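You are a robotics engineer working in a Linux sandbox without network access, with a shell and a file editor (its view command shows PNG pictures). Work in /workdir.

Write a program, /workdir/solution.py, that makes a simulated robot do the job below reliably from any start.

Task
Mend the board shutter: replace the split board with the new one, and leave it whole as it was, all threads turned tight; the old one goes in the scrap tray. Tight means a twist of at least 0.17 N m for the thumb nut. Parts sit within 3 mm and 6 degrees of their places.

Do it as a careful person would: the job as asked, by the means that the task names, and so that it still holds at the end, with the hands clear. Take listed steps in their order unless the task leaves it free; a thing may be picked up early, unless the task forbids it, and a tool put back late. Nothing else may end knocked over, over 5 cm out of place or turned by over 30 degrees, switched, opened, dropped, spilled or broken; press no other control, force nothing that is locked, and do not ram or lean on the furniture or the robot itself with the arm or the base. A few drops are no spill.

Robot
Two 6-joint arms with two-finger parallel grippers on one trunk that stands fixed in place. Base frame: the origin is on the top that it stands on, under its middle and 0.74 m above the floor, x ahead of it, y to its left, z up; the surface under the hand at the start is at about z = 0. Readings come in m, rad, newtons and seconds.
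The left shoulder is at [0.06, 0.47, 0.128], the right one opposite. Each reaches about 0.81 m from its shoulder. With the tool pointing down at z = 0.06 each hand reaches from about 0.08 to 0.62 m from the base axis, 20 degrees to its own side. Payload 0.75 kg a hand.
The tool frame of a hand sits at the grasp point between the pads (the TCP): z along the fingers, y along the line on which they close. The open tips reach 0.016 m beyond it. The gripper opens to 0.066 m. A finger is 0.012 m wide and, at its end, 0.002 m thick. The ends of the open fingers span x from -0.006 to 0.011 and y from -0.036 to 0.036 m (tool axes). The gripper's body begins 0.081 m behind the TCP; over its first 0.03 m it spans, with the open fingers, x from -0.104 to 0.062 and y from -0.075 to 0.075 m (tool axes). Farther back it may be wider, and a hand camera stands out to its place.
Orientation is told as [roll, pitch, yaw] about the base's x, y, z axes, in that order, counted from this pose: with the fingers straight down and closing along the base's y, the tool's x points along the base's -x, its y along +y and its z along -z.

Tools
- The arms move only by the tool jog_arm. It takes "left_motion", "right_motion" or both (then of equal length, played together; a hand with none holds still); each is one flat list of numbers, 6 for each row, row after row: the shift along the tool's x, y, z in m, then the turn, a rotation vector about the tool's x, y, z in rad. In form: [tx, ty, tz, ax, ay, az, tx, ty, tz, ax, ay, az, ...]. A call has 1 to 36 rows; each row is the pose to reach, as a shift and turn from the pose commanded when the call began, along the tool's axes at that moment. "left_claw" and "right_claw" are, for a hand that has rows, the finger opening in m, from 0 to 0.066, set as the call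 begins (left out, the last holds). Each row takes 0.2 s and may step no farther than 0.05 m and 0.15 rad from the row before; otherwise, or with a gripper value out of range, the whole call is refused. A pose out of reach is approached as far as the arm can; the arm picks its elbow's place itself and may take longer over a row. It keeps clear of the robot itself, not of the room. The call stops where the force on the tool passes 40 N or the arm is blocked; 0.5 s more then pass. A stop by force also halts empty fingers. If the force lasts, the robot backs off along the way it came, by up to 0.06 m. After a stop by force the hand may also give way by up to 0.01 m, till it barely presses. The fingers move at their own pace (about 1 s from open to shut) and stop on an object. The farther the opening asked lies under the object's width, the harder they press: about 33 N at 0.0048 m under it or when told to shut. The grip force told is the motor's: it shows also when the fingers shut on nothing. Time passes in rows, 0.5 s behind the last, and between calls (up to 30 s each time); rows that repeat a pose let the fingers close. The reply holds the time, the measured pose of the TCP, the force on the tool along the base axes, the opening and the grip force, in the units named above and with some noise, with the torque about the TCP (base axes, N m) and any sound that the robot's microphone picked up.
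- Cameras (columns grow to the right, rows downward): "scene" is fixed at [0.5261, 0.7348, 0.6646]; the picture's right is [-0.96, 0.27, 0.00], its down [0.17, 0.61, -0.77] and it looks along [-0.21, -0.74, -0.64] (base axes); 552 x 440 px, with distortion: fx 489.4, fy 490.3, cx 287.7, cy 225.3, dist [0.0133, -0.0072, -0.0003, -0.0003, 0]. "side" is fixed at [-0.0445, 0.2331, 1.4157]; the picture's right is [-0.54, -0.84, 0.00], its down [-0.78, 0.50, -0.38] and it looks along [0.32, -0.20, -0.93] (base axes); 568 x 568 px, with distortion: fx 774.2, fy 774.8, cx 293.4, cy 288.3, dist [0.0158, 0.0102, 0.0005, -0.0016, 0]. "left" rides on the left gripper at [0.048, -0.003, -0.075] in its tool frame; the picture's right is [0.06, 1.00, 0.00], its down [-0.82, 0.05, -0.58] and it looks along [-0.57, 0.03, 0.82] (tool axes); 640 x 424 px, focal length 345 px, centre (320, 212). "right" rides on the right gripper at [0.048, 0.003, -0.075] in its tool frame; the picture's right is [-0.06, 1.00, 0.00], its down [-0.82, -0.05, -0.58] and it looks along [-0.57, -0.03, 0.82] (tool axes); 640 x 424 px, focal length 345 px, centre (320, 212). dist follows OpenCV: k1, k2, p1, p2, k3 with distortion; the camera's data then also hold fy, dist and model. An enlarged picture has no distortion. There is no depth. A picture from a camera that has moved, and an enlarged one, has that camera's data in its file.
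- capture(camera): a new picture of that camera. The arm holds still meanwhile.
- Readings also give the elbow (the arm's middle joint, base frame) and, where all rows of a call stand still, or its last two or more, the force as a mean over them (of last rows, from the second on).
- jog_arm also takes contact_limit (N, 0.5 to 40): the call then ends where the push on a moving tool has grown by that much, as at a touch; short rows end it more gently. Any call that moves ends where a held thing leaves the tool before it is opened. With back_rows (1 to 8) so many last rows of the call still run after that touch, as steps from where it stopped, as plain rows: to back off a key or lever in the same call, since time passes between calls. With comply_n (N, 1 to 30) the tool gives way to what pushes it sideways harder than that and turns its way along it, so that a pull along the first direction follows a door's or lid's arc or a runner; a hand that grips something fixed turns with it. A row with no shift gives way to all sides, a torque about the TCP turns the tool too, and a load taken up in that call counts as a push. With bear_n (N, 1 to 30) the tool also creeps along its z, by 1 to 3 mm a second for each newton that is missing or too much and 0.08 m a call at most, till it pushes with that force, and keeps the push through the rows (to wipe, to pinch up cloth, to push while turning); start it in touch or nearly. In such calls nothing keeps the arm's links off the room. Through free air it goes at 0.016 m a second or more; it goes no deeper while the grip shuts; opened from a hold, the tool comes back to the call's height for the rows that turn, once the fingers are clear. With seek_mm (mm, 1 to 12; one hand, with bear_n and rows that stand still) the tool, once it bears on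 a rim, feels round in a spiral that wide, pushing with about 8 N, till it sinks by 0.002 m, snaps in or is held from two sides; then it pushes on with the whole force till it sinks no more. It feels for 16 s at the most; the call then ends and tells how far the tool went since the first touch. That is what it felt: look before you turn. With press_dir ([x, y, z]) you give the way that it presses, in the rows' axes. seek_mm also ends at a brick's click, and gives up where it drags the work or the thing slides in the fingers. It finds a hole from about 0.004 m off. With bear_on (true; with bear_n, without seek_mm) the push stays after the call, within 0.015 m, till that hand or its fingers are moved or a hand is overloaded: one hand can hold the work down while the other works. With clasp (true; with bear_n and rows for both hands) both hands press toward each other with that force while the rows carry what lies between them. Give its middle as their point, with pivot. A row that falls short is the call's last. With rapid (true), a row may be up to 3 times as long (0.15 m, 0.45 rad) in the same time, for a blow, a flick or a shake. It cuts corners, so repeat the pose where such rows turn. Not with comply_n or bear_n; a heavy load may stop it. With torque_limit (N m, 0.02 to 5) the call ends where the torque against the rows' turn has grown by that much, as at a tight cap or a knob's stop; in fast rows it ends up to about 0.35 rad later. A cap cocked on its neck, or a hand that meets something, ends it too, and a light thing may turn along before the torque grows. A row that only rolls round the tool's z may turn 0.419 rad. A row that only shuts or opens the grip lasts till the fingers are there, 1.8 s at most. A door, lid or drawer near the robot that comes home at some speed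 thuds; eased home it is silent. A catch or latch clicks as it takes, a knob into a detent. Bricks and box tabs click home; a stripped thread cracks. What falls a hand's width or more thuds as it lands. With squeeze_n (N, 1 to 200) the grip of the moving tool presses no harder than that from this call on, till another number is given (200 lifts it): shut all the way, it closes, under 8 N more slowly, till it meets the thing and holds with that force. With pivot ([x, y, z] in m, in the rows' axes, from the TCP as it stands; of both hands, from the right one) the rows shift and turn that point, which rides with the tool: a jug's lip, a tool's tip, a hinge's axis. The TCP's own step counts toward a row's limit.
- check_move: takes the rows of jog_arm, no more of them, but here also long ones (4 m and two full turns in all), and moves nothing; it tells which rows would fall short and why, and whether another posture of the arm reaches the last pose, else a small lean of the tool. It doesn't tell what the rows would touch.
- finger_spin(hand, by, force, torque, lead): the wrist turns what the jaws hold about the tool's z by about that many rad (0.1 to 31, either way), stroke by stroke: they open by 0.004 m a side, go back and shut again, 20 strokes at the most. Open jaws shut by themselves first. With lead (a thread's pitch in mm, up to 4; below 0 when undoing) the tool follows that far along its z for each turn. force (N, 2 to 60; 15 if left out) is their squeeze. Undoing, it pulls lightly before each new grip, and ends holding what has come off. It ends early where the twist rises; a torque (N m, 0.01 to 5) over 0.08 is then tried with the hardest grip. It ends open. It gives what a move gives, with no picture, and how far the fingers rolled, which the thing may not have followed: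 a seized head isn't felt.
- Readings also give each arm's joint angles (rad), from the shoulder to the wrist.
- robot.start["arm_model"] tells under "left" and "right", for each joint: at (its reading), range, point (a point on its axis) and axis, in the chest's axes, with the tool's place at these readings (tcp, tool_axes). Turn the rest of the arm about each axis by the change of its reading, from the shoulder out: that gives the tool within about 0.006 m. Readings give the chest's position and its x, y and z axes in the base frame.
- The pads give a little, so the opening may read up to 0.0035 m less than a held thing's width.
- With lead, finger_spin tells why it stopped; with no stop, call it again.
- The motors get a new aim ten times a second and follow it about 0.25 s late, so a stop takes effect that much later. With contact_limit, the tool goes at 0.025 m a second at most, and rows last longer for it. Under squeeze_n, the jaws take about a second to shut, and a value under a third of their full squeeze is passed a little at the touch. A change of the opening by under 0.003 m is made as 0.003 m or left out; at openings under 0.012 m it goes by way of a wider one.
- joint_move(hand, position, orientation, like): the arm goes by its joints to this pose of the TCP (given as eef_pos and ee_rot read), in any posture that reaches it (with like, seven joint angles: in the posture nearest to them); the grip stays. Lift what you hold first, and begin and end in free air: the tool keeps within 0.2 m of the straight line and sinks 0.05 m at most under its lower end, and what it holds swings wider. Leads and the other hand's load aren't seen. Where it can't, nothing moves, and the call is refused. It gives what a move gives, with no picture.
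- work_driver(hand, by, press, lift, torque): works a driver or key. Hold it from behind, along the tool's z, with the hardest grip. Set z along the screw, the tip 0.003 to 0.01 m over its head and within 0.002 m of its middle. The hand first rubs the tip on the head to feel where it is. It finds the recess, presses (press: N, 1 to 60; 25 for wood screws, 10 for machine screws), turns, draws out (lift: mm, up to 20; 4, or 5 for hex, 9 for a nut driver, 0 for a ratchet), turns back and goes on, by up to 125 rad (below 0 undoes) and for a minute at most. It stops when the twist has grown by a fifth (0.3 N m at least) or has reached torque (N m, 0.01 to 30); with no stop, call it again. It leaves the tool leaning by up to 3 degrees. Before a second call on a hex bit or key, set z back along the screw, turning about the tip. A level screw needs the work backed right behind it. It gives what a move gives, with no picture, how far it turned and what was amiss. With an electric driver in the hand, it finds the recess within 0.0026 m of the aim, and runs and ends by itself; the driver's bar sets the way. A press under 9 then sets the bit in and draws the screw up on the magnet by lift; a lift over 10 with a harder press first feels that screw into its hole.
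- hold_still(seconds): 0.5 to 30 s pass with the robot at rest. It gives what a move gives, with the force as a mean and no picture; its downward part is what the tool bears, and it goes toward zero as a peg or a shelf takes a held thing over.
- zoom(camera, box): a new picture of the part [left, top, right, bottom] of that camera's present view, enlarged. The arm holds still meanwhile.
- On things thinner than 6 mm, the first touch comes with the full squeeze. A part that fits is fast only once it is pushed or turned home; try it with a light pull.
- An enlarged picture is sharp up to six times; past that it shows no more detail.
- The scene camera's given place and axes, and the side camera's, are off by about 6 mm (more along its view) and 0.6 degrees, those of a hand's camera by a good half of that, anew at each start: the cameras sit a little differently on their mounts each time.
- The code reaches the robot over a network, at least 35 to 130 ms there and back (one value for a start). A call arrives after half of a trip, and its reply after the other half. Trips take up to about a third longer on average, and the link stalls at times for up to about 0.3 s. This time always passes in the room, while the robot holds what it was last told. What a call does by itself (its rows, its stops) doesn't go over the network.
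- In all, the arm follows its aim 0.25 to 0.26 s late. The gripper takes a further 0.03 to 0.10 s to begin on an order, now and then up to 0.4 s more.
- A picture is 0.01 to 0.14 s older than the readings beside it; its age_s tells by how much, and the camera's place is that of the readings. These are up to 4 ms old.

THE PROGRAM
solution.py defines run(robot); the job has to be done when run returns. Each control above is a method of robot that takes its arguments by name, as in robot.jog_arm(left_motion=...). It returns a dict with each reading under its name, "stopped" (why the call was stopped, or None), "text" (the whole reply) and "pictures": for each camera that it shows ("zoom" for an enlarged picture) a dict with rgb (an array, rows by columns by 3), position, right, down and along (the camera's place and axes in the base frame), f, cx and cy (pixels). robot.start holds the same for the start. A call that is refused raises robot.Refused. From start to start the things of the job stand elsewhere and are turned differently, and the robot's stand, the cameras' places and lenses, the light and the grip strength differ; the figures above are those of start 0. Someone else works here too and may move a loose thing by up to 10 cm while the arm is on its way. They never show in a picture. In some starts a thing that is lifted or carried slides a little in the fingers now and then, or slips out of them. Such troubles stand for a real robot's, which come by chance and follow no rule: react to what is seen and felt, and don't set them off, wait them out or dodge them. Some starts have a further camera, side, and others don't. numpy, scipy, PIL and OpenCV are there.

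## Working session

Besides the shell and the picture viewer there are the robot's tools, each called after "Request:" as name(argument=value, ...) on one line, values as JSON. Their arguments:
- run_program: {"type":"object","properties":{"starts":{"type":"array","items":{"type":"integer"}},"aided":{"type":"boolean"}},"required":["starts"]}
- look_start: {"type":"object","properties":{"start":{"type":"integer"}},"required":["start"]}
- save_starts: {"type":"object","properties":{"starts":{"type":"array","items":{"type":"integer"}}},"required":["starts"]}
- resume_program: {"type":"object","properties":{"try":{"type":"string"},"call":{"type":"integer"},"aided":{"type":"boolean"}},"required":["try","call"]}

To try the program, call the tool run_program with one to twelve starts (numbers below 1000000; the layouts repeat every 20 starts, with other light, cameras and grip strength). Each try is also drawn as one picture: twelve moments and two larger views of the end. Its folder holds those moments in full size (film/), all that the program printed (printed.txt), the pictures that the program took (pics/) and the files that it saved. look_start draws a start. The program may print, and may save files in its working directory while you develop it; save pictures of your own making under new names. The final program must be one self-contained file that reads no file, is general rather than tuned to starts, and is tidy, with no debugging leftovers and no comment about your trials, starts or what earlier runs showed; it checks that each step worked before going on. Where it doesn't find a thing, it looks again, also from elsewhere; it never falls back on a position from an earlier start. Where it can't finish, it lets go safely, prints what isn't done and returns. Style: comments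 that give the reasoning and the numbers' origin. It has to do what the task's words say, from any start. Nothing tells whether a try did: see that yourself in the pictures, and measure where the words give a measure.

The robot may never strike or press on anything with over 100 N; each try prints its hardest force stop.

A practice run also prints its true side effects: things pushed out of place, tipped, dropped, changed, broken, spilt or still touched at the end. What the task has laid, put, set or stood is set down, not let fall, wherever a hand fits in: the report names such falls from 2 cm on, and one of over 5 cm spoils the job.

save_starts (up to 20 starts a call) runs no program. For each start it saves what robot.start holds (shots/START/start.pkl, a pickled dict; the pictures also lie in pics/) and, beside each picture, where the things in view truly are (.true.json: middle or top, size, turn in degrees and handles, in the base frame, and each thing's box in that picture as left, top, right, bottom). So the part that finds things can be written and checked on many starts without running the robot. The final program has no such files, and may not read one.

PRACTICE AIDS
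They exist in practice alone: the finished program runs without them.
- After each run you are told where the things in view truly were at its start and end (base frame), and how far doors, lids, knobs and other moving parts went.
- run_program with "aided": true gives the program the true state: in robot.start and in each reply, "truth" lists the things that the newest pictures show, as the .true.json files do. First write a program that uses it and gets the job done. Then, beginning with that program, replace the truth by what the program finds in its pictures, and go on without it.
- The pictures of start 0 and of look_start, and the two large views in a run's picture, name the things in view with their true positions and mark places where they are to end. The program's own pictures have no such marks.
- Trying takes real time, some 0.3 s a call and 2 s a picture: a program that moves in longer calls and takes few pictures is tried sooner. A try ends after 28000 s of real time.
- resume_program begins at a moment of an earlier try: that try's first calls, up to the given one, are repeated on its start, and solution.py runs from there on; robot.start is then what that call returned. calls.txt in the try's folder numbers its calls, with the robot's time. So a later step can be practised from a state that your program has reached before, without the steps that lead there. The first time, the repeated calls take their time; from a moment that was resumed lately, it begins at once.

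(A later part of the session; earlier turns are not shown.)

```bash
cd /workdir; cat dev/arm.py dev/link.py dev/run.py dev/head.py
```

```text
from dev.shapes import *


# ---------------------------------------------------------------- the hand and its camera

# Corners of one finger in tool axes, y counted from its inner face; measured in the hand cameras' pictures.
TIP_NEAR, TIP_FAR, TIP_OUTER = (0.00835, 0, 0.016), (-0.00155, 0, 0.016), (0.00835, 0.002, 0.016)
ROOT_FAR, ROOT_OUTER = (-0.0213, 0.0054, -0.04), (0.01975, 0.02586, -0.04)
FINGER_HULLS = (
    (TIP_NEAR, TIP_FAR, TIP_OUTER, ROOT_FAR, ROOT_OUTER, (-0.0266, 0.0068, -0.055), (-0.03, 0.05, -0.055)),
    (ROOT_OUTER, (0.01975, 0.008, -0.04), (0.01975, 0.07, -0.04), (-0.03, 0.07, -0.04), (-0.03, 0.02, -0.04)))
OPEN = 0.066


def finger_points(points, gap, sign):
    return (np.array(points, float) + (0, gap / 2, 0)) * (1, sign, 1)


def hand_points(gap):
    """Points all over the fingers and on the front of the gripper's body, in tool axes."""
    tip = np.array([(x, y, TIP) for x in (-0.0016, 0.0034, 0.0084) for y in (0, 0.002)])
    root = np.array([(x, y, -0.04) for x in (-0.0213, 0, 0.0198) for y in (0.005, 0.026)])
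    finger = np.r_[np.linspace(tip, root, 15).reshape(-1, 3), [(x, 0.05, -0.05) for x in (-0.03, 0.02)]]
    body = [(x, y, -0.081) for x in np.linspace(-0.104, 0.062, 7) for y in np.linspace(-0.075, 0.075, 7)]
    return np.r_[finger_points(finger, gap, 1), finger_points(finger, gap, -1), body]


class Fingers:
    """The fingers' outline as the hand's own camera sees it, in tool axes."""
    covers = ()

    def __init__(self, gap):
        self.gap = gap

    def outline(self, edges, eye, f):
        for sign in (-1, 1):
            for a, b, t0, t1, out in ((ROOT_OUTER, TIP_OUTER, 0.3, 0.97, (1, 0, 0)),
                                      (TIP_NEAR, TIP_FAR, 0.15, 0.85, (0, -1, 0)),
                                      (TIP_FAR, ROOT_FAR, 0.03, 0.8, (0, -1, 0))):
                a, b = finger_points((a, b), self.gap, sign)
                edges.line(a + t0 * (b - a), a + t1 * (b - a), np.multiply(out, (1, sign, 1)), 'dark', 0.0, 0.002)


class Chain:
    """The arm's six turning joints as robot.start tells them."""

    def __init__(self, model, chest):
        self.moving = [i for i, axis in enumerate(model['axis']) if np.linalg.norm(axis) > 0.5]
        self.at = np.array(model['at'])[self.moving]
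        self.range = np.array(model['range'])[self.moving]
        self.point = apply(chest, np.array(model['point'])[self.moving])
        self.axis = unit(np.array(model['axis'])[self.moving] @ chest[:3, :3].T)
        self.tool = chest @ pose(model['tcp'], Rotation.from_matrix(np.array(model['tool_axes']).T).as_matrix())
        self.spin = np.sign(self.axis[5] @ self.tool[:3, 2])  # the two arms' last joints count opposite ways

    def forward(self, q):
        """The tool's pose and each joint's point and axis."""
        turns = Rotation.from_rotvec(self.axis * (q - self.at)[:, None]).as_matrix()
        T, points, axes = np.eye(4), [], []
        for p, a, R in zip(self.point, self.axis, turns):
            points.append(apply(T, p))
            axes.append(T[:3, :3] @ a)
            T = T @ pose(p - R @ p, R)
        return T @ self.tool, np.array(points), np.array(axes)

    def jacobian(self, q):
        """The tool's step, in its own axes, for a turn of each joint."""
        T, points, axes = self.forward(q)
        return np.c_[np.cross(axes, T[:3, 3] - points) @ T[:3, :3], axes @ T[:3, :3]].T

    def load(self, q):
        """The weight's torque on each joint, with rough masses (kg) for the links of such an arm."""
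        T, points, axes = self.forward(q)
        middles = np.r_[(points[1:5] + points[2:6]) / 2, [apply(T, (0, 0, -0.1))]]
        weights = np.outer((0.8, 0.35, 0.4, 0.2, 0.6), (0, 0, -9.8))
        return np.array([axes[j] @ np.cross(middles[max(j - 1, 0):] - points[j], weights[max(j - 1, 0):]).sum(0)
                         for j in range(6)])


class Arm:
    """One arm. All poses are true ones in the job's frame: the gap between reading and truth is modelled as joint
    offsets, sag under weight, a shift of the arm's foot and one of the tool, and is learnt from pictures."""

    ERROR_SIZE = np.r_[[0.04] * 6, 1e-5, 0.002, 0.005, 0.012, 0.012, 1e-5, [0.004] * 3, [0.008] * 3, [0.0004] * 3, [0.003] * 3]
    BAND = np.array([2.5, 7, 5, 1, 1, 1.5]) * 1e-3  # rad by which friction lets each joint rest off its aim

    def __init__(self, link, side):
        self.link, self.side = link, side
        start = link.last
        chest = pose(start['chest position'], np.array(start['chest axes']).T)
        self.chain = Chain(start['arm_model'][side], chest)
        self.sign = 1 if side == 'left' else -1
        # The camera's mount as the robot's description gives it; find_mount refines it.
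        self.mount = pose((0.0479, -0.003 * self.sign, -0.0747),
                          rot((0, 0, -0.0597 * self.sign)) @ rot((0, -0.6129, 0)) @ rot((0, 0, np.pi / 2)))
        self.base = np.eye(4)
        self.error = np.zeros(24)
        self.cov = np.diag(self.ERROR_SIZE ** 2)
        self.fixed_at = None
        self.lead = np.zeros(6)
        self.held = self.grasp = None  # the thing in the fingers, and the Grip that it was taken with
        self.hold = self.first_hold = None  # its pose in tool axes, now and as taken

    def reading(self, name):
        return self.link.last[self.side + '_' + name]

    @property
    def q(self):
        return np.array(self.reading('joint angles'))[self.chain.moving]

    @property
    def gap(self):
        return self.reading('finger_gap')

    @property
    def force(self):
        return self.base[:3, :3] @ self.reading('wrist_force')

    def read_pose(self):
        return pose(self.reading('eef_pos'), Rotation.from_euler('xyz', self.reading('ee_rot')).as_matrix() @ DOWN)

    def model(self, q, error=None):
        """The tool's true pose at joint readings q."""
        e = self.error if error is None else error
        bent = self.chain.forward(q + e[:6] + e[6:12] * self.chain.load(q))[0]
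        return self.base @ nudge(e[12:18]) @ bent @ nudge(e[18:24])

    def where(self):
        return self.model(self.q)

    def track(self):
        """Note where the held thing is now."""
        if self.held:
            self.held.T = self.where() @ self.hold

    def solve(self, H, q):
        """Joint readings near q at which the tool truly is at H, or None."""
        for _ in range(40):
            miss = step_of(inv(self.model(q)) @ H)
            if np.abs(miss).max() < 2e-5:
                inside = (q > self.chain.range[:, 0] + 0.02) & (q < self.chain.range[:, 1] - 0.02)
                return q if inside.all() else None
            J = self.chain.jacobian(q)
            turn = np.linalg.solve(J.T @ J + 1e-5 * np.eye(6), J.T @ miss)
            q = q + turn * min(1, 0.3 / np.abs(turn).max())
        return None

    # ---- seeing

    def camera(self):
        return self.where() @ self.mount

    def look(self):
        """A picture from this hand, with the fingers masked."""
        picture = self.link.call('capture', camera=self.side)['pictures'][self.side]
        return self.mask_fingers(View(picture, self.camera()))

    def look_closer(self, view, X):
        """The part of that view round the point X, enlarged four times."""
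        size = np.array((view.w, view.h))
        corner = np.int32(np.clip(view.project(apply(inv(view.camera), X)) - size / 8, 0, 0.75 * size))
        reply = self.link.call('zoom', camera=self.side, box=np.r_[corner, corner + size // 4].tolist())
        return self.mask_fingers(View(reply['pictures']['zoom'], self.camera()))

    def mask_fingers(self, view):
        hidden = np.zeros((view.h, view.w), np.uint8)
        for sign in (-1, 1):
            for hull in FINGER_HULLS:
                uv = view.project(apply(inv(self.mount), finger_points(hull, self.gap, sign)))
                cv2.fillConvexPoly(hidden, cv2.convexHull(np.int32(uv)), 1)
        view.free = cv2.dilate(hidden, np.ones((11, 11), np.uint8)) == 0
        return view

    def find_mount(self, pictures):
        """Fit the camera's mount to the fingers' outline. The mount is off by some 3 mm and 0.3 degrees."""
        view = View(pictures[self.side], self.mount)
        prior = carried(spread(*[0.003] * 3, *[0.005] * 3), self.mount)
        best = best_fit([view], Fingers(self.gap), np.eye(4), prior, reach=25, tries=20)
        self.link.say('mount', self.side, '%.2f' % best.share, best.count, mm(step_of(best.T)))  # dev
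        if best.share > 0.6:
            self.mount = inv(best.T) @ self.mount
        return best.share > 0.6

    def tool_cov(self):
        """How unsure the tool's true pose is just now (a step in tool axes), and its change with the error model."""
        q = self.q
        here = inv(self.model(q))
        J = np.array([step_of(here @ self.model(q, self.error + d)) for d in np.eye(24) * 1e-5]).T / 1e-5
        return J @ self.cov @ J.T, J

    def encoder_cov(self):
        """The encoders count in steps of 1.5 mrad, which is 0.44 mrad rms."""
        J = self.chain.jacobian(self.q)
        return J @ J.T * 0.0005 ** 2

    def doubt(self, at, shift, turn):
        """Allow that the job's frame lies otherwise than thought, by so much shift and turn about a point."""
        A = adjoint(inv(self.base) @ pose(at))
        self.cov[12:18, 12:18] += A @ np.diag(np.r_[shift, turn] ** 2) @ A.T

    def drift(self):
        """Let the model give a little as the hand travels, for it isn't exact."""
        H = self.where()
        way = 0.0 if self.fixed_at is None else np.linalg.norm(step_of(inv(self.fixed_at) @ H) * (1, 1, 1, .1, .1, .1))
        self.doubt(H[:3, 3], [0.0001 + 0.003 * way] * 3, [0.0004 + 0.01 * way] * 3)
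        self.fixed_at = H

    def learn(self, H, info):
        """Take in that the tool truly is at H, known as well as info tells (a Kalman step, iterated)."""
        before = self.error.copy()
        L = np.linalg.cholesky(info + 1e-3 * np.eye(6)).T
        noise = np.eye(6) + L @ self.encoder_cov() @ L.T
        for _ in range(3):
            J = L @ self.tool_cov()[1]
            gain = self.cov @ J.T @ np.linalg.inv(J @ self.cov @ J.T + noise)
            self.error = before + gain @ (L @ step_of(inv(self.where()) @ H) + J @ (self.error - before))
        self.cov = self.cov - gain @ J @ self.cov
        self.cov = (self.cov + self.cov.T) / 2

    # ---- moving

    def jog(self, path, claw=None, touching=False, **options):
        """Play a path of joint aims. Rows count from the last aim, which leads the readings only while the hand
        presses on something; in free air every move ends with the aim amid the friction's dead band."""
        first = inv(self.chain.forward(self.q + self.lead)[0])
        rows = [float(v) for q in path for v in step_of(first @ self.chain.forward(q)[0])]
        if claw is not None:
            options[self.side + '_claw'] = float(claw)
        reply = self.link.call('jog_arm', **{self.side + '_motion': rows}, **options)
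        self.lead = path[-1] - self.q if touching and not reply['stopped'] else np.zeros(6)
        return reply

    def drive(self, goals, claw=None):
        """Go through these joint readings, each joint's aim led by its friction; the last row lets that lead go."""
        path, last, way = [], self.q, np.zeros(6)
        for q in goals:
            turned = np.abs(q - last) > 0.001
            way = np.where(turned, np.sign(q - last), way)
            last = np.where(turned, q, last)
            path.append(q + way * self.BAND)
        while len(path) > 33:  # a call takes 36 rows
            if self.jog(path[:24], claw, touching=True)['stopped']:
                return
            path = path[24:]
        self.jog(path + [path[-1]] * 2 + [goals[-1]], claw)

    def follow(self, poses, claw=None):
        goals = [self.q]
        for H in poses:
            goals.append(self.solve(H, goals[-1]))
            if goals[-1] is None:
                raise Trouble('the %s arm does not reach %s' % (self.side, np.round(H[:3, 3], 3)))
        self.drive(goals[1:], claw)

    def move(self, H, stride=0.03, claw=None):
        self.follow(between(self.where(), H, stride), claw)

    def posture(self, H):
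        """Joint readings for a pose with the fingers about straight down, elbow up, or None if out of reach."""
        dx, dy = apply(inv(self.base), H[:3, 3])[:2] - self.chain.point[0, :2]
        turn = np.arctan2(dy, dx) * self.chain.axis[0, 2]
        q = np.array([turn, 0.4, 1.0, 0.0, 1.8, 0.0])
        level = self.model(q)
        q[5] = wrap(heading(level) - heading(H)) * self.chain.spin
        return self.solve(H, q)

    def elbow_out(self, q):
        """How far the elbow stands out sideways beyond the shoulder, where there may be a wall."""
        points = self.chain.forward(q)[1]
        return (points[2, 1] - points[1, 1]) * self.sign

    def settle(self, H, allow, tries, point=np.eye(4)):
        """Bring the tool to H within allow: shift and turn, in the job's axes, of a point that rides with it."""
        for _ in range(tries):
            q = self.q
            here = self.model(q) @ point
            A = np.kron(np.eye(2), here[:3, :3]) / np.array(allow)[:, None]
            miss = A @ step_of(inv(here) @ H @ point)
            if np.abs(miss).max() < 1 or np.linalg.norm(self.force) > 20:  # there, or up against something
                break
            J = A @ adjoint(inv(point)) @ self.chain.jacobian(q)
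            turn = np.linalg.solve(J.T @ J + np.eye(6) / 0.01 ** 2, J.T @ miss)
            way = np.clip(turn / 0.001, -1, 1)
            self.jog([q + turn + way * self.BAND] * 2 + [q + turn])

    def take_weight(self, weight):
        """Let the next move aim higher by as much as shoulder and elbow (200 and 130 N m a rad) sag under it."""
        levers = -self.where()[2, :3] @ self.chain.jacobian(self.q)[:3]
        self.lead = weight * levers * (0, 1 / 200, 1 / 130, 0, 0, 0)

    def press(self, H, above, beyond, allow):
        """Come down on the pose H from so far above it, and aim so far beyond it. Only the shoulder's joint turns
        for that, since the friction of the others then keeps the aim that has been settled."""
        q = self.solve(H, self.q)
        if q is None:
            raise Trouble('the %s arm does not reach %s' % (self.side, np.round(H[:3, 3], 3)))
        up = np.eye(6)[1] / (H[:3, :3] @ self.chain.jacobian(q)[:3, 1])[2]  # turn for each metre of height
        start = self.model(q + above * up)
        self.move(start, 0.01)
        self.settle(start, allow, 6, self.hold)
        self.link.say('hover', mm(((self.where() - start) @ self.hold)[:3, 3]), mm(rotvec(self.where()[:3, :3] @ start[:3, :3].T)))  # dev
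        q = self.q - np.sign(up) * self.BAND
        self.jog([q - depth * up for depth in np.linspace(0, above + beyond, 7)[1:]], touching=True)

    def sink(self, depth):
        """Aim that much lower, again by the shoulder's joint alone."""
        q = self.q + self.lead
        q[1] -= depth / (self.where()[:3, :3] @ self.chain.jacobian(self.q)[:3, 1])[2]
        self.jog([q] * 2, touching=True)

    @property
    def twist(self):
        """The last joint's angle, counted about the tool's z: the way that tightens is positive."""
        return self.q[5] * self.chain.spin

    def roll(self, twist, claw=None, stride=0.41, **options):
        """Set the fingers, then turn the last joint alone to this twist."""
        q, angle = self.q + self.lead, (twist - self.twist) * self.chain.spin
        n = int(abs(angle) / stride) + 1
        return self.jog([q + (0, 0, 0, 0, 0, angle * i / n) for i in range(claw is None, n + 1)], claw, **options)

    def creep(self, angle):
        """Aim the last joint a little farther, and wait, so that the torque is read as a mean."""
        self.jog([self.q + self.lead + (0, 0, 0, 0, 0, angle * self.chain.spin)] * 3, touching=True)

    def set_fingers(self, claw):
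        self.jog([self.q + self.lead], claw)
from dev.geom import *


class Link:
    """The robot, and its newest readings."""

    def __init__(self, robot):
        self.robot, self.last = robot, dict(robot.start)

    def call(self, name, **arguments):
        reply = getattr(self.robot, name)(**arguments)
        self.last.update(reply)
        return reply
from dev.job import *


def run(robot):
    job = Job(robot)
    troubles = (Trouble, Lost, robot.Refused)
    steps = job.steps()
    try:
        while steps:
            _, step, *parts = steps[0]
            step(*parts)
            del steps[0]
        print('The shutter is mended, and the split board lies in the scrap tray.')
    except troubles as why:
        print('Stopped: %s. Not done: %s.' % (why, '; '.join(what for what, *_ in steps)))
    for arm in job.arms:
        try:
            job.withdraw(arm)
        except troubles as why:
            print('The %s hand could not be taken clear: %s.' % (arm.side, why))
"""Mend the board shutter: take off the four thumb nuts and the two straps, lay the split board in the scrap tray,
fit the new board over the dowels, put the straps back over their studs, and screw the nuts down tight.

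The arms are soft, and their readings are millimetres and degrees off, while the holes have under a millimetre of
play. So every picture from a hand is matched, edge by edge, to the two sound boards; that tells where the hand
truly is, and an error model of each arm is learnt from it. The same picture tells how a part sits in the fingers.
After each step a picture has to show the part where it belongs. One that has slipped or been moved is looked for,
and taken up anew. Lengths are in m, angles in rad.
"""
```

```bash
cd /workdir; cat dev/eyes.py dev/shapes.py
```

```text
from dev.arm import *
from dev.link_dev import *


# ---------------------------------------------------------------- knowing where things are

class Bench:
    """What is known of the things on the bench, and the ways of looking that keep it true."""

    def __init__(self, robot):
        self.link = Link(robot)
        self.arms = [Arm(self.link, side) for side in ('left', 'right')]
        self.frame = Thing('shutter', Frame())
        self.tray = Thing('scrap tray', Tray())
        self.dish = Thing('nut dish', Dish())
        self.rests = Thing('strap rests', Rests())
        self.old = Thing('split board', Board('worn'), flat(0, 0, LEDGE_TOP), self.tray, flat(0, 0, 0.004))
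        self.new = Thing('new board', Board('paint'), flat(0, 0, LEDGE_TOP), self.frame)
        # Only the left hand reaches the rests, and only the right one the dish. So the right strap is laid across
        # the dish, its middle over the dish's, and each nut waits on the sound board next to its stud: 45 mm
        # off, which leaves room for the turning fingers, and on the side away from where the strap goes.
        self.straps = [Thing('left strap', Strap(), flat(0, STUD_Y, BOARD_TOP), self.rests, flat(0, 0, 0.008)),
                       Thing('right strap', Strap(), flat(0, -STUD_Y, BOARD_TOP), self.dish, flat(0.0225, 0, 0.013))]
        self.nuts = [Thing('%s %s nut' % (end, side), Nut(), flat(x, s * STUD_Y, STRAP_TOP),
                           self.frame, flat(x, s * (STUD_Y - 0.045), BOARD_TOP))
                     for side, s in (('right', -1), ('left', 1)) for end, x in (('near', -STUD_X), ('far', STUD_X))]

    def others(self, thing):
        known = [self.frame, self.old, self.new, self.tray, self.dish, self.rests] + self.straps + self.nuts
        return [other for other in known if other is not thing and other.T is not None]

    def headroom(self, points, but):
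        """How far these points are above whatever else lies under them, or within 15 mm of that. The jig's own
        stops, which aren't modelled, reach 24 mm."""
        floor = np.full(len(points), 0.024)
        for other in self.others(but):
            for box in other.shape.boxes:
                lo, hi = np.sort(apply(inv(levelled(other.T)) @ other.T, corners(*box)), 0)[[0, -1]]
                local = apply(inv(levelled(other.T)), points)[:, :2]
                over = ((local > lo[:2] - 0.015) & (local < hi[:2] + 0.015)).all(1)
                floor[over] = np.maximum(floor[over], other.T[2, 3] + hi[2])
        return (points[:, 2] - floor).min()

    def room(self, points, but):
        """The least distance of these points from anything else, negative inside it. Besides the things, there is
        the jig under them and the leaflet, which leans back from just behind the jig's far edge."""
        least = min(points[:, 2].min() - JIG_TOP, (0.235 + 0.6 * points[:, 2] - points[:, 0]).min())
        for other in self.others(but):
            boxes, local = np.array(other.shape.boxes), apply(inv(other.T), points)[:, None]
            out = np.maximum(boxes[:, 0] - local, local - boxes[:, 1])
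            least = min(least, (np.linalg.norm(np.maximum(out, 0), axis=2) + np.minimum(out.max(2), 0)).min())
        return least

    # ---- the hand's own pose

    def fix(self, arm, view):
        """Learn the hand's true pose from where the shutter shows in its picture."""
        arm.drift()
        H, screens = arm.where(), self.others(self.frame)
        known = arm.tool_cov()[0] + arm.encoder_cov()
        for cov in (known, known + np.diag([0.005 ** 2] * 3 + [0.02 ** 2] * 3)):
            unsure = np.sqrt(np.diag(cov))
            pixels = view.f * (unsure[:3].max() / 0.15 + unsure[3:].max())
            # Where the pose is too unsure for the nearest edges to be the right ones, many likely poses are tried.
            best = best_fit([view], self.frame.shape, np.eye(4), carried(np.linalg.inv(cov), H), screens,
                            np.clip(3 * pixels, 8, 25), tries=40 if pixels > 8 else 4)
            self.link.say('  fix', arm.side, '%.2f' % best.share, best.count, 'px %.1f' % pixels, 'surprise', mm(apply(inv(best.T), H[:3, 3]) - H[:3, 3]), mm(-rotvec(best.T[:3, :3])), 'at', mm(H[:3, 3]))  # dev
            view.fits = getattr(view, 'fits', []) + [best]  # dev
            if best.share > 0.6 and best.count > 30:
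                true = inv(best.T) @ H
                arm.learn(true, carried(best.info, inv(true)))
                view.camera = arm.camera()
                return True
            if best.count < 60 * best.share or not best.count:  # hardly any of the shutter is in view
                break
        return False

    def shaken(self):
        """The shutter has a millimetre of play in the jig, and may have used it."""
        for arm in self.arms:
            arm.doubt((0, 0, 0), (0.001, 0.001, 0.0001), (0.0005, 0.0005, 0.007))

    # ---- the thing in the fingers

    def check_grip(self, arm):
        """Raise Lost unless the fingers stand as far apart as the thing is wide; the pads give by a millimetre."""
        if not -0.003 < arm.gap - arm.grasp.width < 0.004:
            raise Lost('the fingers are %.0f mm apart' % (arm.gap / MM))

    def measure_hold(self, arm, view):
        """Find how the held thing sits. The pads fix it across and in yaw; it can slide and swivel between them."""
        thing, H = arm.held, arm.where()
        home, pads = H @ arm.first_hold, H @ pose((0, 0, 0.011))
        usual = spread(0.002, 0.0005, 0.0015, 0.01, 0.01 if thing in self.nuts else 0.04, 0.01)
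        slid = spread(0.006, 0.0005, 0.004, 0.04, 0.12, 0.01)
        for prior, tries, enough in ((usual, 8, 0.75), (slid, 40, 0.55)):
            best = best_fit([view], thing.shape, H @ arm.hold, carried(prior, inv(home) @ pads), (), 15, home, tries)
            self.link.say('  hold', thing.name, '%.2f' % best.share, best.count, 'change', mm(step_of(inv(pads) @ best.T @ inv(H @ arm.hold) @ pads)), 'hold', mm(step_of(pose(R=DOWN) @ inv(H) @ best.T)), 'gap', arm.gap)  # dev
            view.fits = getattr(view, 'fits', []) + [best]  # dev
            if best.share > enough and best.count > 15:
                arm.hold = inv(H) @ best.T
                return True
        return False

    def look(self, arm):
        """Take a picture with this hand, and learn from it where the hand is and how it holds what it has."""
        view = arm.look()
        if arm.held:
            self.check_grip(arm)
            view.shows_held = self.measure_hold(arm, view)
            arm.track()
        view.shows_shutter = self.fix(arm, view)
        arm.track()
        self.link.note(cam=view.camera, tool=arm.where(), things={t.name: t.T for t in self.others(None)}); self.link.show(view, view.fits, 'look')  # dev
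        return view

    # ---- things that lie about

    def believable(self, thing, found):
        """Whether enough of the outline was found, not in mid-air, and not on something else of the same make."""
        needed = {Nut: 20, Rests: 110}.get(type(thing.shape), 45)  # one of the two rests alone gives about 90
        if found.share < 0.65 or found.least < 4 or found.count < needed:
            return False
        if self.room(thing.points(found.T), thing) > 0.018:  # the new board's own rests lift it by 12 mm
            return False
        twins = [other.T[:3, 3] for other in self.others(thing) if type(other.shape) is type(thing.shape)]
        if isinstance(thing.shape, Board):
            twins += [(x, 0, LEDGE_TOP) for x in (-STUD_X, STUD_X)]
        size = np.maximum(thing.shape.boxes[0][1] * 0.6, 0.012)
        return all(np.abs(apply(inv(found.T), twin) / size).max() > 1 for twin in twins)

    def confirm(self, view, thing):
        """Measure a thing that should show about where it was last known."""
        prior = spread(0.005, 0.005, 0.003, 0.02, 0.02, 0.03)
        found = best_fit([view], thing.shape, thing.T, prior, self.others(thing), 15)
        self.link.say('  confirm', thing.name, '%.2f' % found.share, found.count, 'change', mm(step_of(inv(thing.T) @ found.T)), 'at', mm(step_of(found.T)))  # dev
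        self.link.show(view, [found], 'confirm ' + thing.name)  # dev
        seen = self.believable(thing, found)
        if seen:
            thing.T = found.T
        return seen

    def sightings(self, views, thing, centre, radius, levels, tumbled=False):
        """Believable poses of a thing within radius of the centre that fit all these pictures. It lies at about
        one of these heights and, unless it may have tumbled, level."""
        screens, rolls = self.others(thing), thing.shape.rolls if tumbled else ()
        prior = spread(0.02, 0.02, 0.012, *[0.2 if tumbled else 0.04] * 2, 0.1)
        finds = [fit(views, thing.shape, T, prior, screens, 15) for view in views for level in levels
                 for T in search(view, thing.shape, np.r_[centre[:2], level], radius, screens, rolls)]
        finds = sorted(finds, key=lambda found: -found.merit)
        finds = [best_fit(views, thing.shape, found.T, 10 * prior, screens, 15) for found in finds[:5]]
        self.link.say('  scan', thing.name, [('%.2f' % f.share, f.count, int(f.least), *mm(f.T[:3, 3], 0).tolist(), round(tilt_of(f.T) / DEG)) for f in sorted(finds, key=lambda f: -f.merit)[:3]])  # dev
        self.link.note(scan=(thing.name, len(views), centre, radius, levels, tumbled))  # dev
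        for k, view in enumerate(views): self.link.show(view, sorted(finds, key=lambda f: -f.merit)[:1], 'scan%d %s' % (k, thing.name))  # dev
        return [found for found in finds if self.believable(thing, found)]

    def adopt(self, thing, finds):
        """Take the best of these as the thing's pose; of a symmetric thing, the like pose that is turned least."""
        if finds:
            T, period = max(finds, key=lambda found: found.merit).T, thing.shape.period
            if isinstance(thing.shape, Board) and T[2, 2] < 0:
                T = T @ pose((0, 0, thing.shape.top), DOWN)
            if period:
                T = T @ flat(0, 0, 0, wrap(yaw_of(T), period) - yaw_of(T))
            elif tilt_of(T) > 0.06:  # tipped about its own y
                T = flat(*T[:3, 3], np.arctan2(T[1, 2], T[0, 2])) @ pose(R=rot((0, tilt_of(T), 0)))
            else:
                T = flat(*T[:3, 3])
            thing.T = T
        return bool(finds)

    def room_views(self):
        """New pictures from the cameras that stand in the room, in the base frame."""
        views = []
        for name in sorted({'scene', 'side'} & set(self.link.robot.start['pictures'])):
            picture = self.link.call('capture', camera=name)['pictures'][name]
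            axes = Rotation.from_matrix(np.array([picture[k] for k in ('right', 'down', 'along')]).T).as_matrix()
            views.append(View(picture, pose(picture['position'], axes)))
        return views
from dev.vision import *


# ---------------------------------------------------------------- the parts
# Sizes are those of the real parts. Each part's origin lies on its underside. The job's frame is the shutter's:
# origin on the table under its middle, y along the boards. A shape tells its outline, boxes that it fills, covers
# (boxes that hide its own outline), its top's height and the turn after which it looks the same (0 if round).
# A loose part also tells its weight in N, its grips, and rolls: ways in which it may lie after a fall.

JIG_TOP, LEDGE_TOP, BOARD_TOP, STRAP_TOP, STUD_TOP, DOWEL_TOP = 0.012, 0.030, 0.044, 0.048, 0.059, 0.040
STUD_X, STUD_Y = 0.071, 0.105  # studs at (+-x, +-y), dowels and the boards' holes at (0, +-y)
TIP = 0.016  # the fingertips' reach beyond the TCP


def box(x, y, z, margin=0.0):
    """A box from three ranges; a single number is a range about zero."""
    ranges = np.array([(-r, r) if np.isscalar(r) else r for r in (x, y, z)], float)
    return ranges.T + np.outer((-1, 1), (margin, margin, 0))


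class Grip:
    """A way to take a part: the tool's pose in its axes, its width between the pads, and a cost that is 0 for
    the best way. A round part may be taken with any spin about its axis."""

    def __init__(self, T, width, cost, spin=0.0):
        self.T, self.width, self.cost, self.spin = T, width, cost, spin
        self.opening = min(width + 0.012, 0.064)  # a board's fingers then have 4 mm to spare in the 16 mm gaps

    def aim(self, T):
        """The tool's pose for a part at T. A tilt under 0.06 rad is within what a picture gets wrong."""
        return (levelled(T) if tilt_of(T) < 0.06 else T) @ flat(0, 0, 0, self.spin) @ self.T


def bar_grips(axes, width, thickness, places, reaches):
    """Grips from each of a bar's four sides. axes lie in its middle with x along it; places along it and the tips'
    reaches past the near face are listed best first."""
    sizes = (width, thickness)
    return [Grip(axes @ pose(R=rot((side * np.pi / 2, 0, 0))) @ tool_at(x, 0, sizes[1 - side % 2] / 2 + TIP - reach),
                 sizes[side % 2], 40 * abs(x - places[0]) + rank)
            for side in range(4) for x in places for rank, reach in enumerate(reaches)]


class Frame:
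    """The two sound boards, which stay on the ledges, and their studs."""
    top, period, rolls = BOARD_TOP, np.pi, ()
    boards = [box((x - 0.0275, x + 0.0275), 0.17, (LEDGE_TOP, BOARD_TOP)) for x in (-STUD_X, STUD_X)]
    ledges = [box(0.0985, (y - 0.025, y + 0.025), (JIG_TOP, LEDGE_TOP)) for y in (-STUD_Y, STUD_Y)]
    studs = [box((x, x), (y, y), (BOARD_TOP, STUD_TOP), 0.003) for x in (-STUD_X, STUD_X) for y in (-STUD_Y, STUD_Y)]
    boxes = [b - (0, 0, 0.001) for b in boards + ledges] + studs
    covers = [box((x - 0.026, x + 0.026), 0.168, (0.031, 0.043)) for x in (-STUD_X, STUD_X)]
    covers += [box(0.0435, (y - 0.026, y + 0.026), (0.02, 0.032)) for y in (-STUD_Y, STUD_Y)]

    def outline(self, edges, eye, f):
        for lo, hi in self.boards:
            edges.slab(eye, f, lo, hi, 'green', 0.0001, 0.001, creases=True)


class Board:
    top, period, weight = 0.014, np.pi, 1.5
    rolls = [(0, angle, 0) for angle in (0.35, 0.7, 1.2)]
    boxes, covers = [box(0.0275, 0.17, (0.0005, 0.0145), 0.001)], ()
    # Best taken a little off the middle, so that the camera still sees the hole ahead.
    grips = [grip for yaw in (np.pi / 2, -np.pi / 2)
             for grip in bar_grips(flat(0, 0, 0.007, yaw), 0.055, 0.014, (0.025, 0.045, 0.005, -0.02), (0.011, 0.007))]

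    def __init__(self, kind):
        self.kind = kind

    def outline(self, edges, eye, f):
        edges.slab(eye, f, (-0.0275, -0.17, 0), (0.0275, 0.17, self.top), self.kind, 0.00015, 0.001)
        for y in (-STUD_Y, STUD_Y):
            edges.ring((0, y, self.top), 0.005, 'dark', 0.0003)


class Strap:
    """The origin lies midway between the holes, x runs from the barrel to the arrow head."""
    top, period, weight = 0.004, 2 * np.pi, 3.0
    rolls = [(angle, 0, 0) for angle in (-1.5, -1.0, -0.5, 0.5, 1.0, 1.5, np.pi)]
    boxes = [box((-0.128, 0.106), 0.017, (0.0005, 0.005), 0.001), box((-0.128, -0.11), 0.015, (0.0005, 0.018), 0.001)]
    covers = [box((-0.127, -0.111), 0.014, (0.005, 0.015))]
    # Best taken about where it balances; there the tips can reach 4 mm under it, into the gap between two boards.
    grips = bar_grips(flat(0, 0, 0.002), 0.030, 0.004, -0.0325 + np.array((0, 4, -4, 9, -9, 16, -16)) * MM, (0.008, 0.0055))

    def outline(self, edges, eye, f):
        edges.rod(eye, (-0.119, -0.015, 0.009), (-0.119, 0.015, 0.009), 0.009, 'iron', 0.0003, 8)
        edges.omit(eye, *box((-0.117, 0.1), 0.017, (-0.001, 0.005)))  # iron doesn't show against iron
        front, back = (self.top, 0) if eye[2] > self.top / 2 else (0, self.top)
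        for s in (-1, 1):
            for a, b in (((-0.108, 0.015), (0.082, 0.015)), ((0.090, 0.0155), (0.104, 0.002))):
                a, b = np.multiply((a, b), (1, s))
                out = np.r_[unit(((a - b)[1] * s, (b - a)[0] * s)), 0]
                z, sigma = (back, 0.0003) if (eye[:2] - a) @ out[:2] > 0 else (front, 0.0001)
                edges.line((*a, z), (*b, z), out, 'iron', sigma)
        for x in (-STUD_X, STUD_X):
            edges.ring((x, 0, front), 0.0038, 'rim', 0.0002, 10)


class Nut:
    """A knurled head on a narrower collar, 4 mm high."""
    top, period, weight = 0.016, 0, 0.5
    rolls = [(0, angle, 0) for angle in (0.7, np.pi / 2, 2.3, np.pi)]
    boxes, covers = [box(0.0125, 0.0125, (0.0005, 0.016), 0.001)], ()
    grips = [Grip(pose((0, 0, 0.01), rot((0, pitch * DEG, 0))) @ tool_at(0, 0, z), 0.0235, rank, spin * DEG)
             for pitch in (0, 30, -30, 60, -60, 90, -90, 120, -120, 150, -150)
             for spin in range(0, 360, 45) for rank, z in enumerate((0.0095, 0.0125))]

    def outline(self, edges, eye, f):
        edges.rod(eye, (0, 0, 0.004), (0, 0, 0.0153), 0.0123, 'gold', 0.00015)
        if not -0.02 < eye[2] < 0.036:  # seen from the side, the hole is a mere slit
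            edges.ring((0, 0, self.top * (eye[2] > 0)), 0.00333, 'dark', 0.0001)
        if eye[2] < 0.03:
            edges.ring((0, 0, 0), 0.009, 'rim', 0.0004)


def basin(x, y, height):
    """The floor and the walls of an open box."""
    walls = [box((s * x, s * x), y, (0, height), 0.002) for s in (-1, 1)]
    walls += [box(x, (s * y, s * y), (0, height), 0.002) for s in (-1, 1)]
    return [box(x, y, (0, 0.002))] + walls


class Tray:
    top, period, rolls = 0.030, np.pi, ()
    boxes, covers = basin(0.048, 0.1905, top), ()

    def outline(self, edges, eye, f):
        edges.slab(eye, f, (-0.05, -0.1925, 0), (0.05, 0.1925, self.top), 'red', 0.001, 0.003, 0.012)


class Dish:
    top, period, rolls = 0.014, np.pi / 2, ()
    boxes, covers = basin(0.058, 0.058, top), ()

    def outline(self, edges, eye, f):
        edges.slab(eye, f, (-0.06, -0.06, 0.006), (0.06, 0.06, self.top), 'steel', 0.001, 0.001, 0.012)


class Rests:
    """The two sticks on the jig that are meant for the straps."""
    top, period, rolls = 0.008, np.pi, ()
    boxes, covers = [box((x - 0.005, x + 0.005), 0.085, (0, 0.008)) for x in (-0.06, 0.06)], ()

    def outline(self, edges, eye, f):
        for lo, hi in self.boxes:
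            edges.slab(eye, 0, lo, hi, 'pale', 0.0005, 0, 0.001)


class Thing:
    """A part or fixture: its shape, its pose as last known (None while it isn't), its place in the shutter, and
    where it may be laid meanwhile: a support, and a spot in that support's axes."""

    def __init__(self, name, shape, place=None, support=None, spot=None):
        self.name, self.shape, self.place, self.support, self.spot = name, shape, place, support, spot
        self.T = None
        self.turned, self.tight = 0.0, False  # of a nut: how far it has been screwed on, and whether to the full twist

    @property
    def rest(self):
        return self.support.T @ self.spot

    def points(self, T):
        """Points 10 mm apart at most all over the thing, were it at T."""
        grids = [np.meshgrid(*(np.linspace(a, b, int((b - a) / 0.01) + 2) for a, b in zip(*box))) for box in self.shape.boxes]
        return apply(T, np.concatenate([np.stack(grid, -1).reshape(-1, 3) for grid in grids]))

    def middle(self):
        return apply(self.T, (0, 0, self.shape.top / 2))
```

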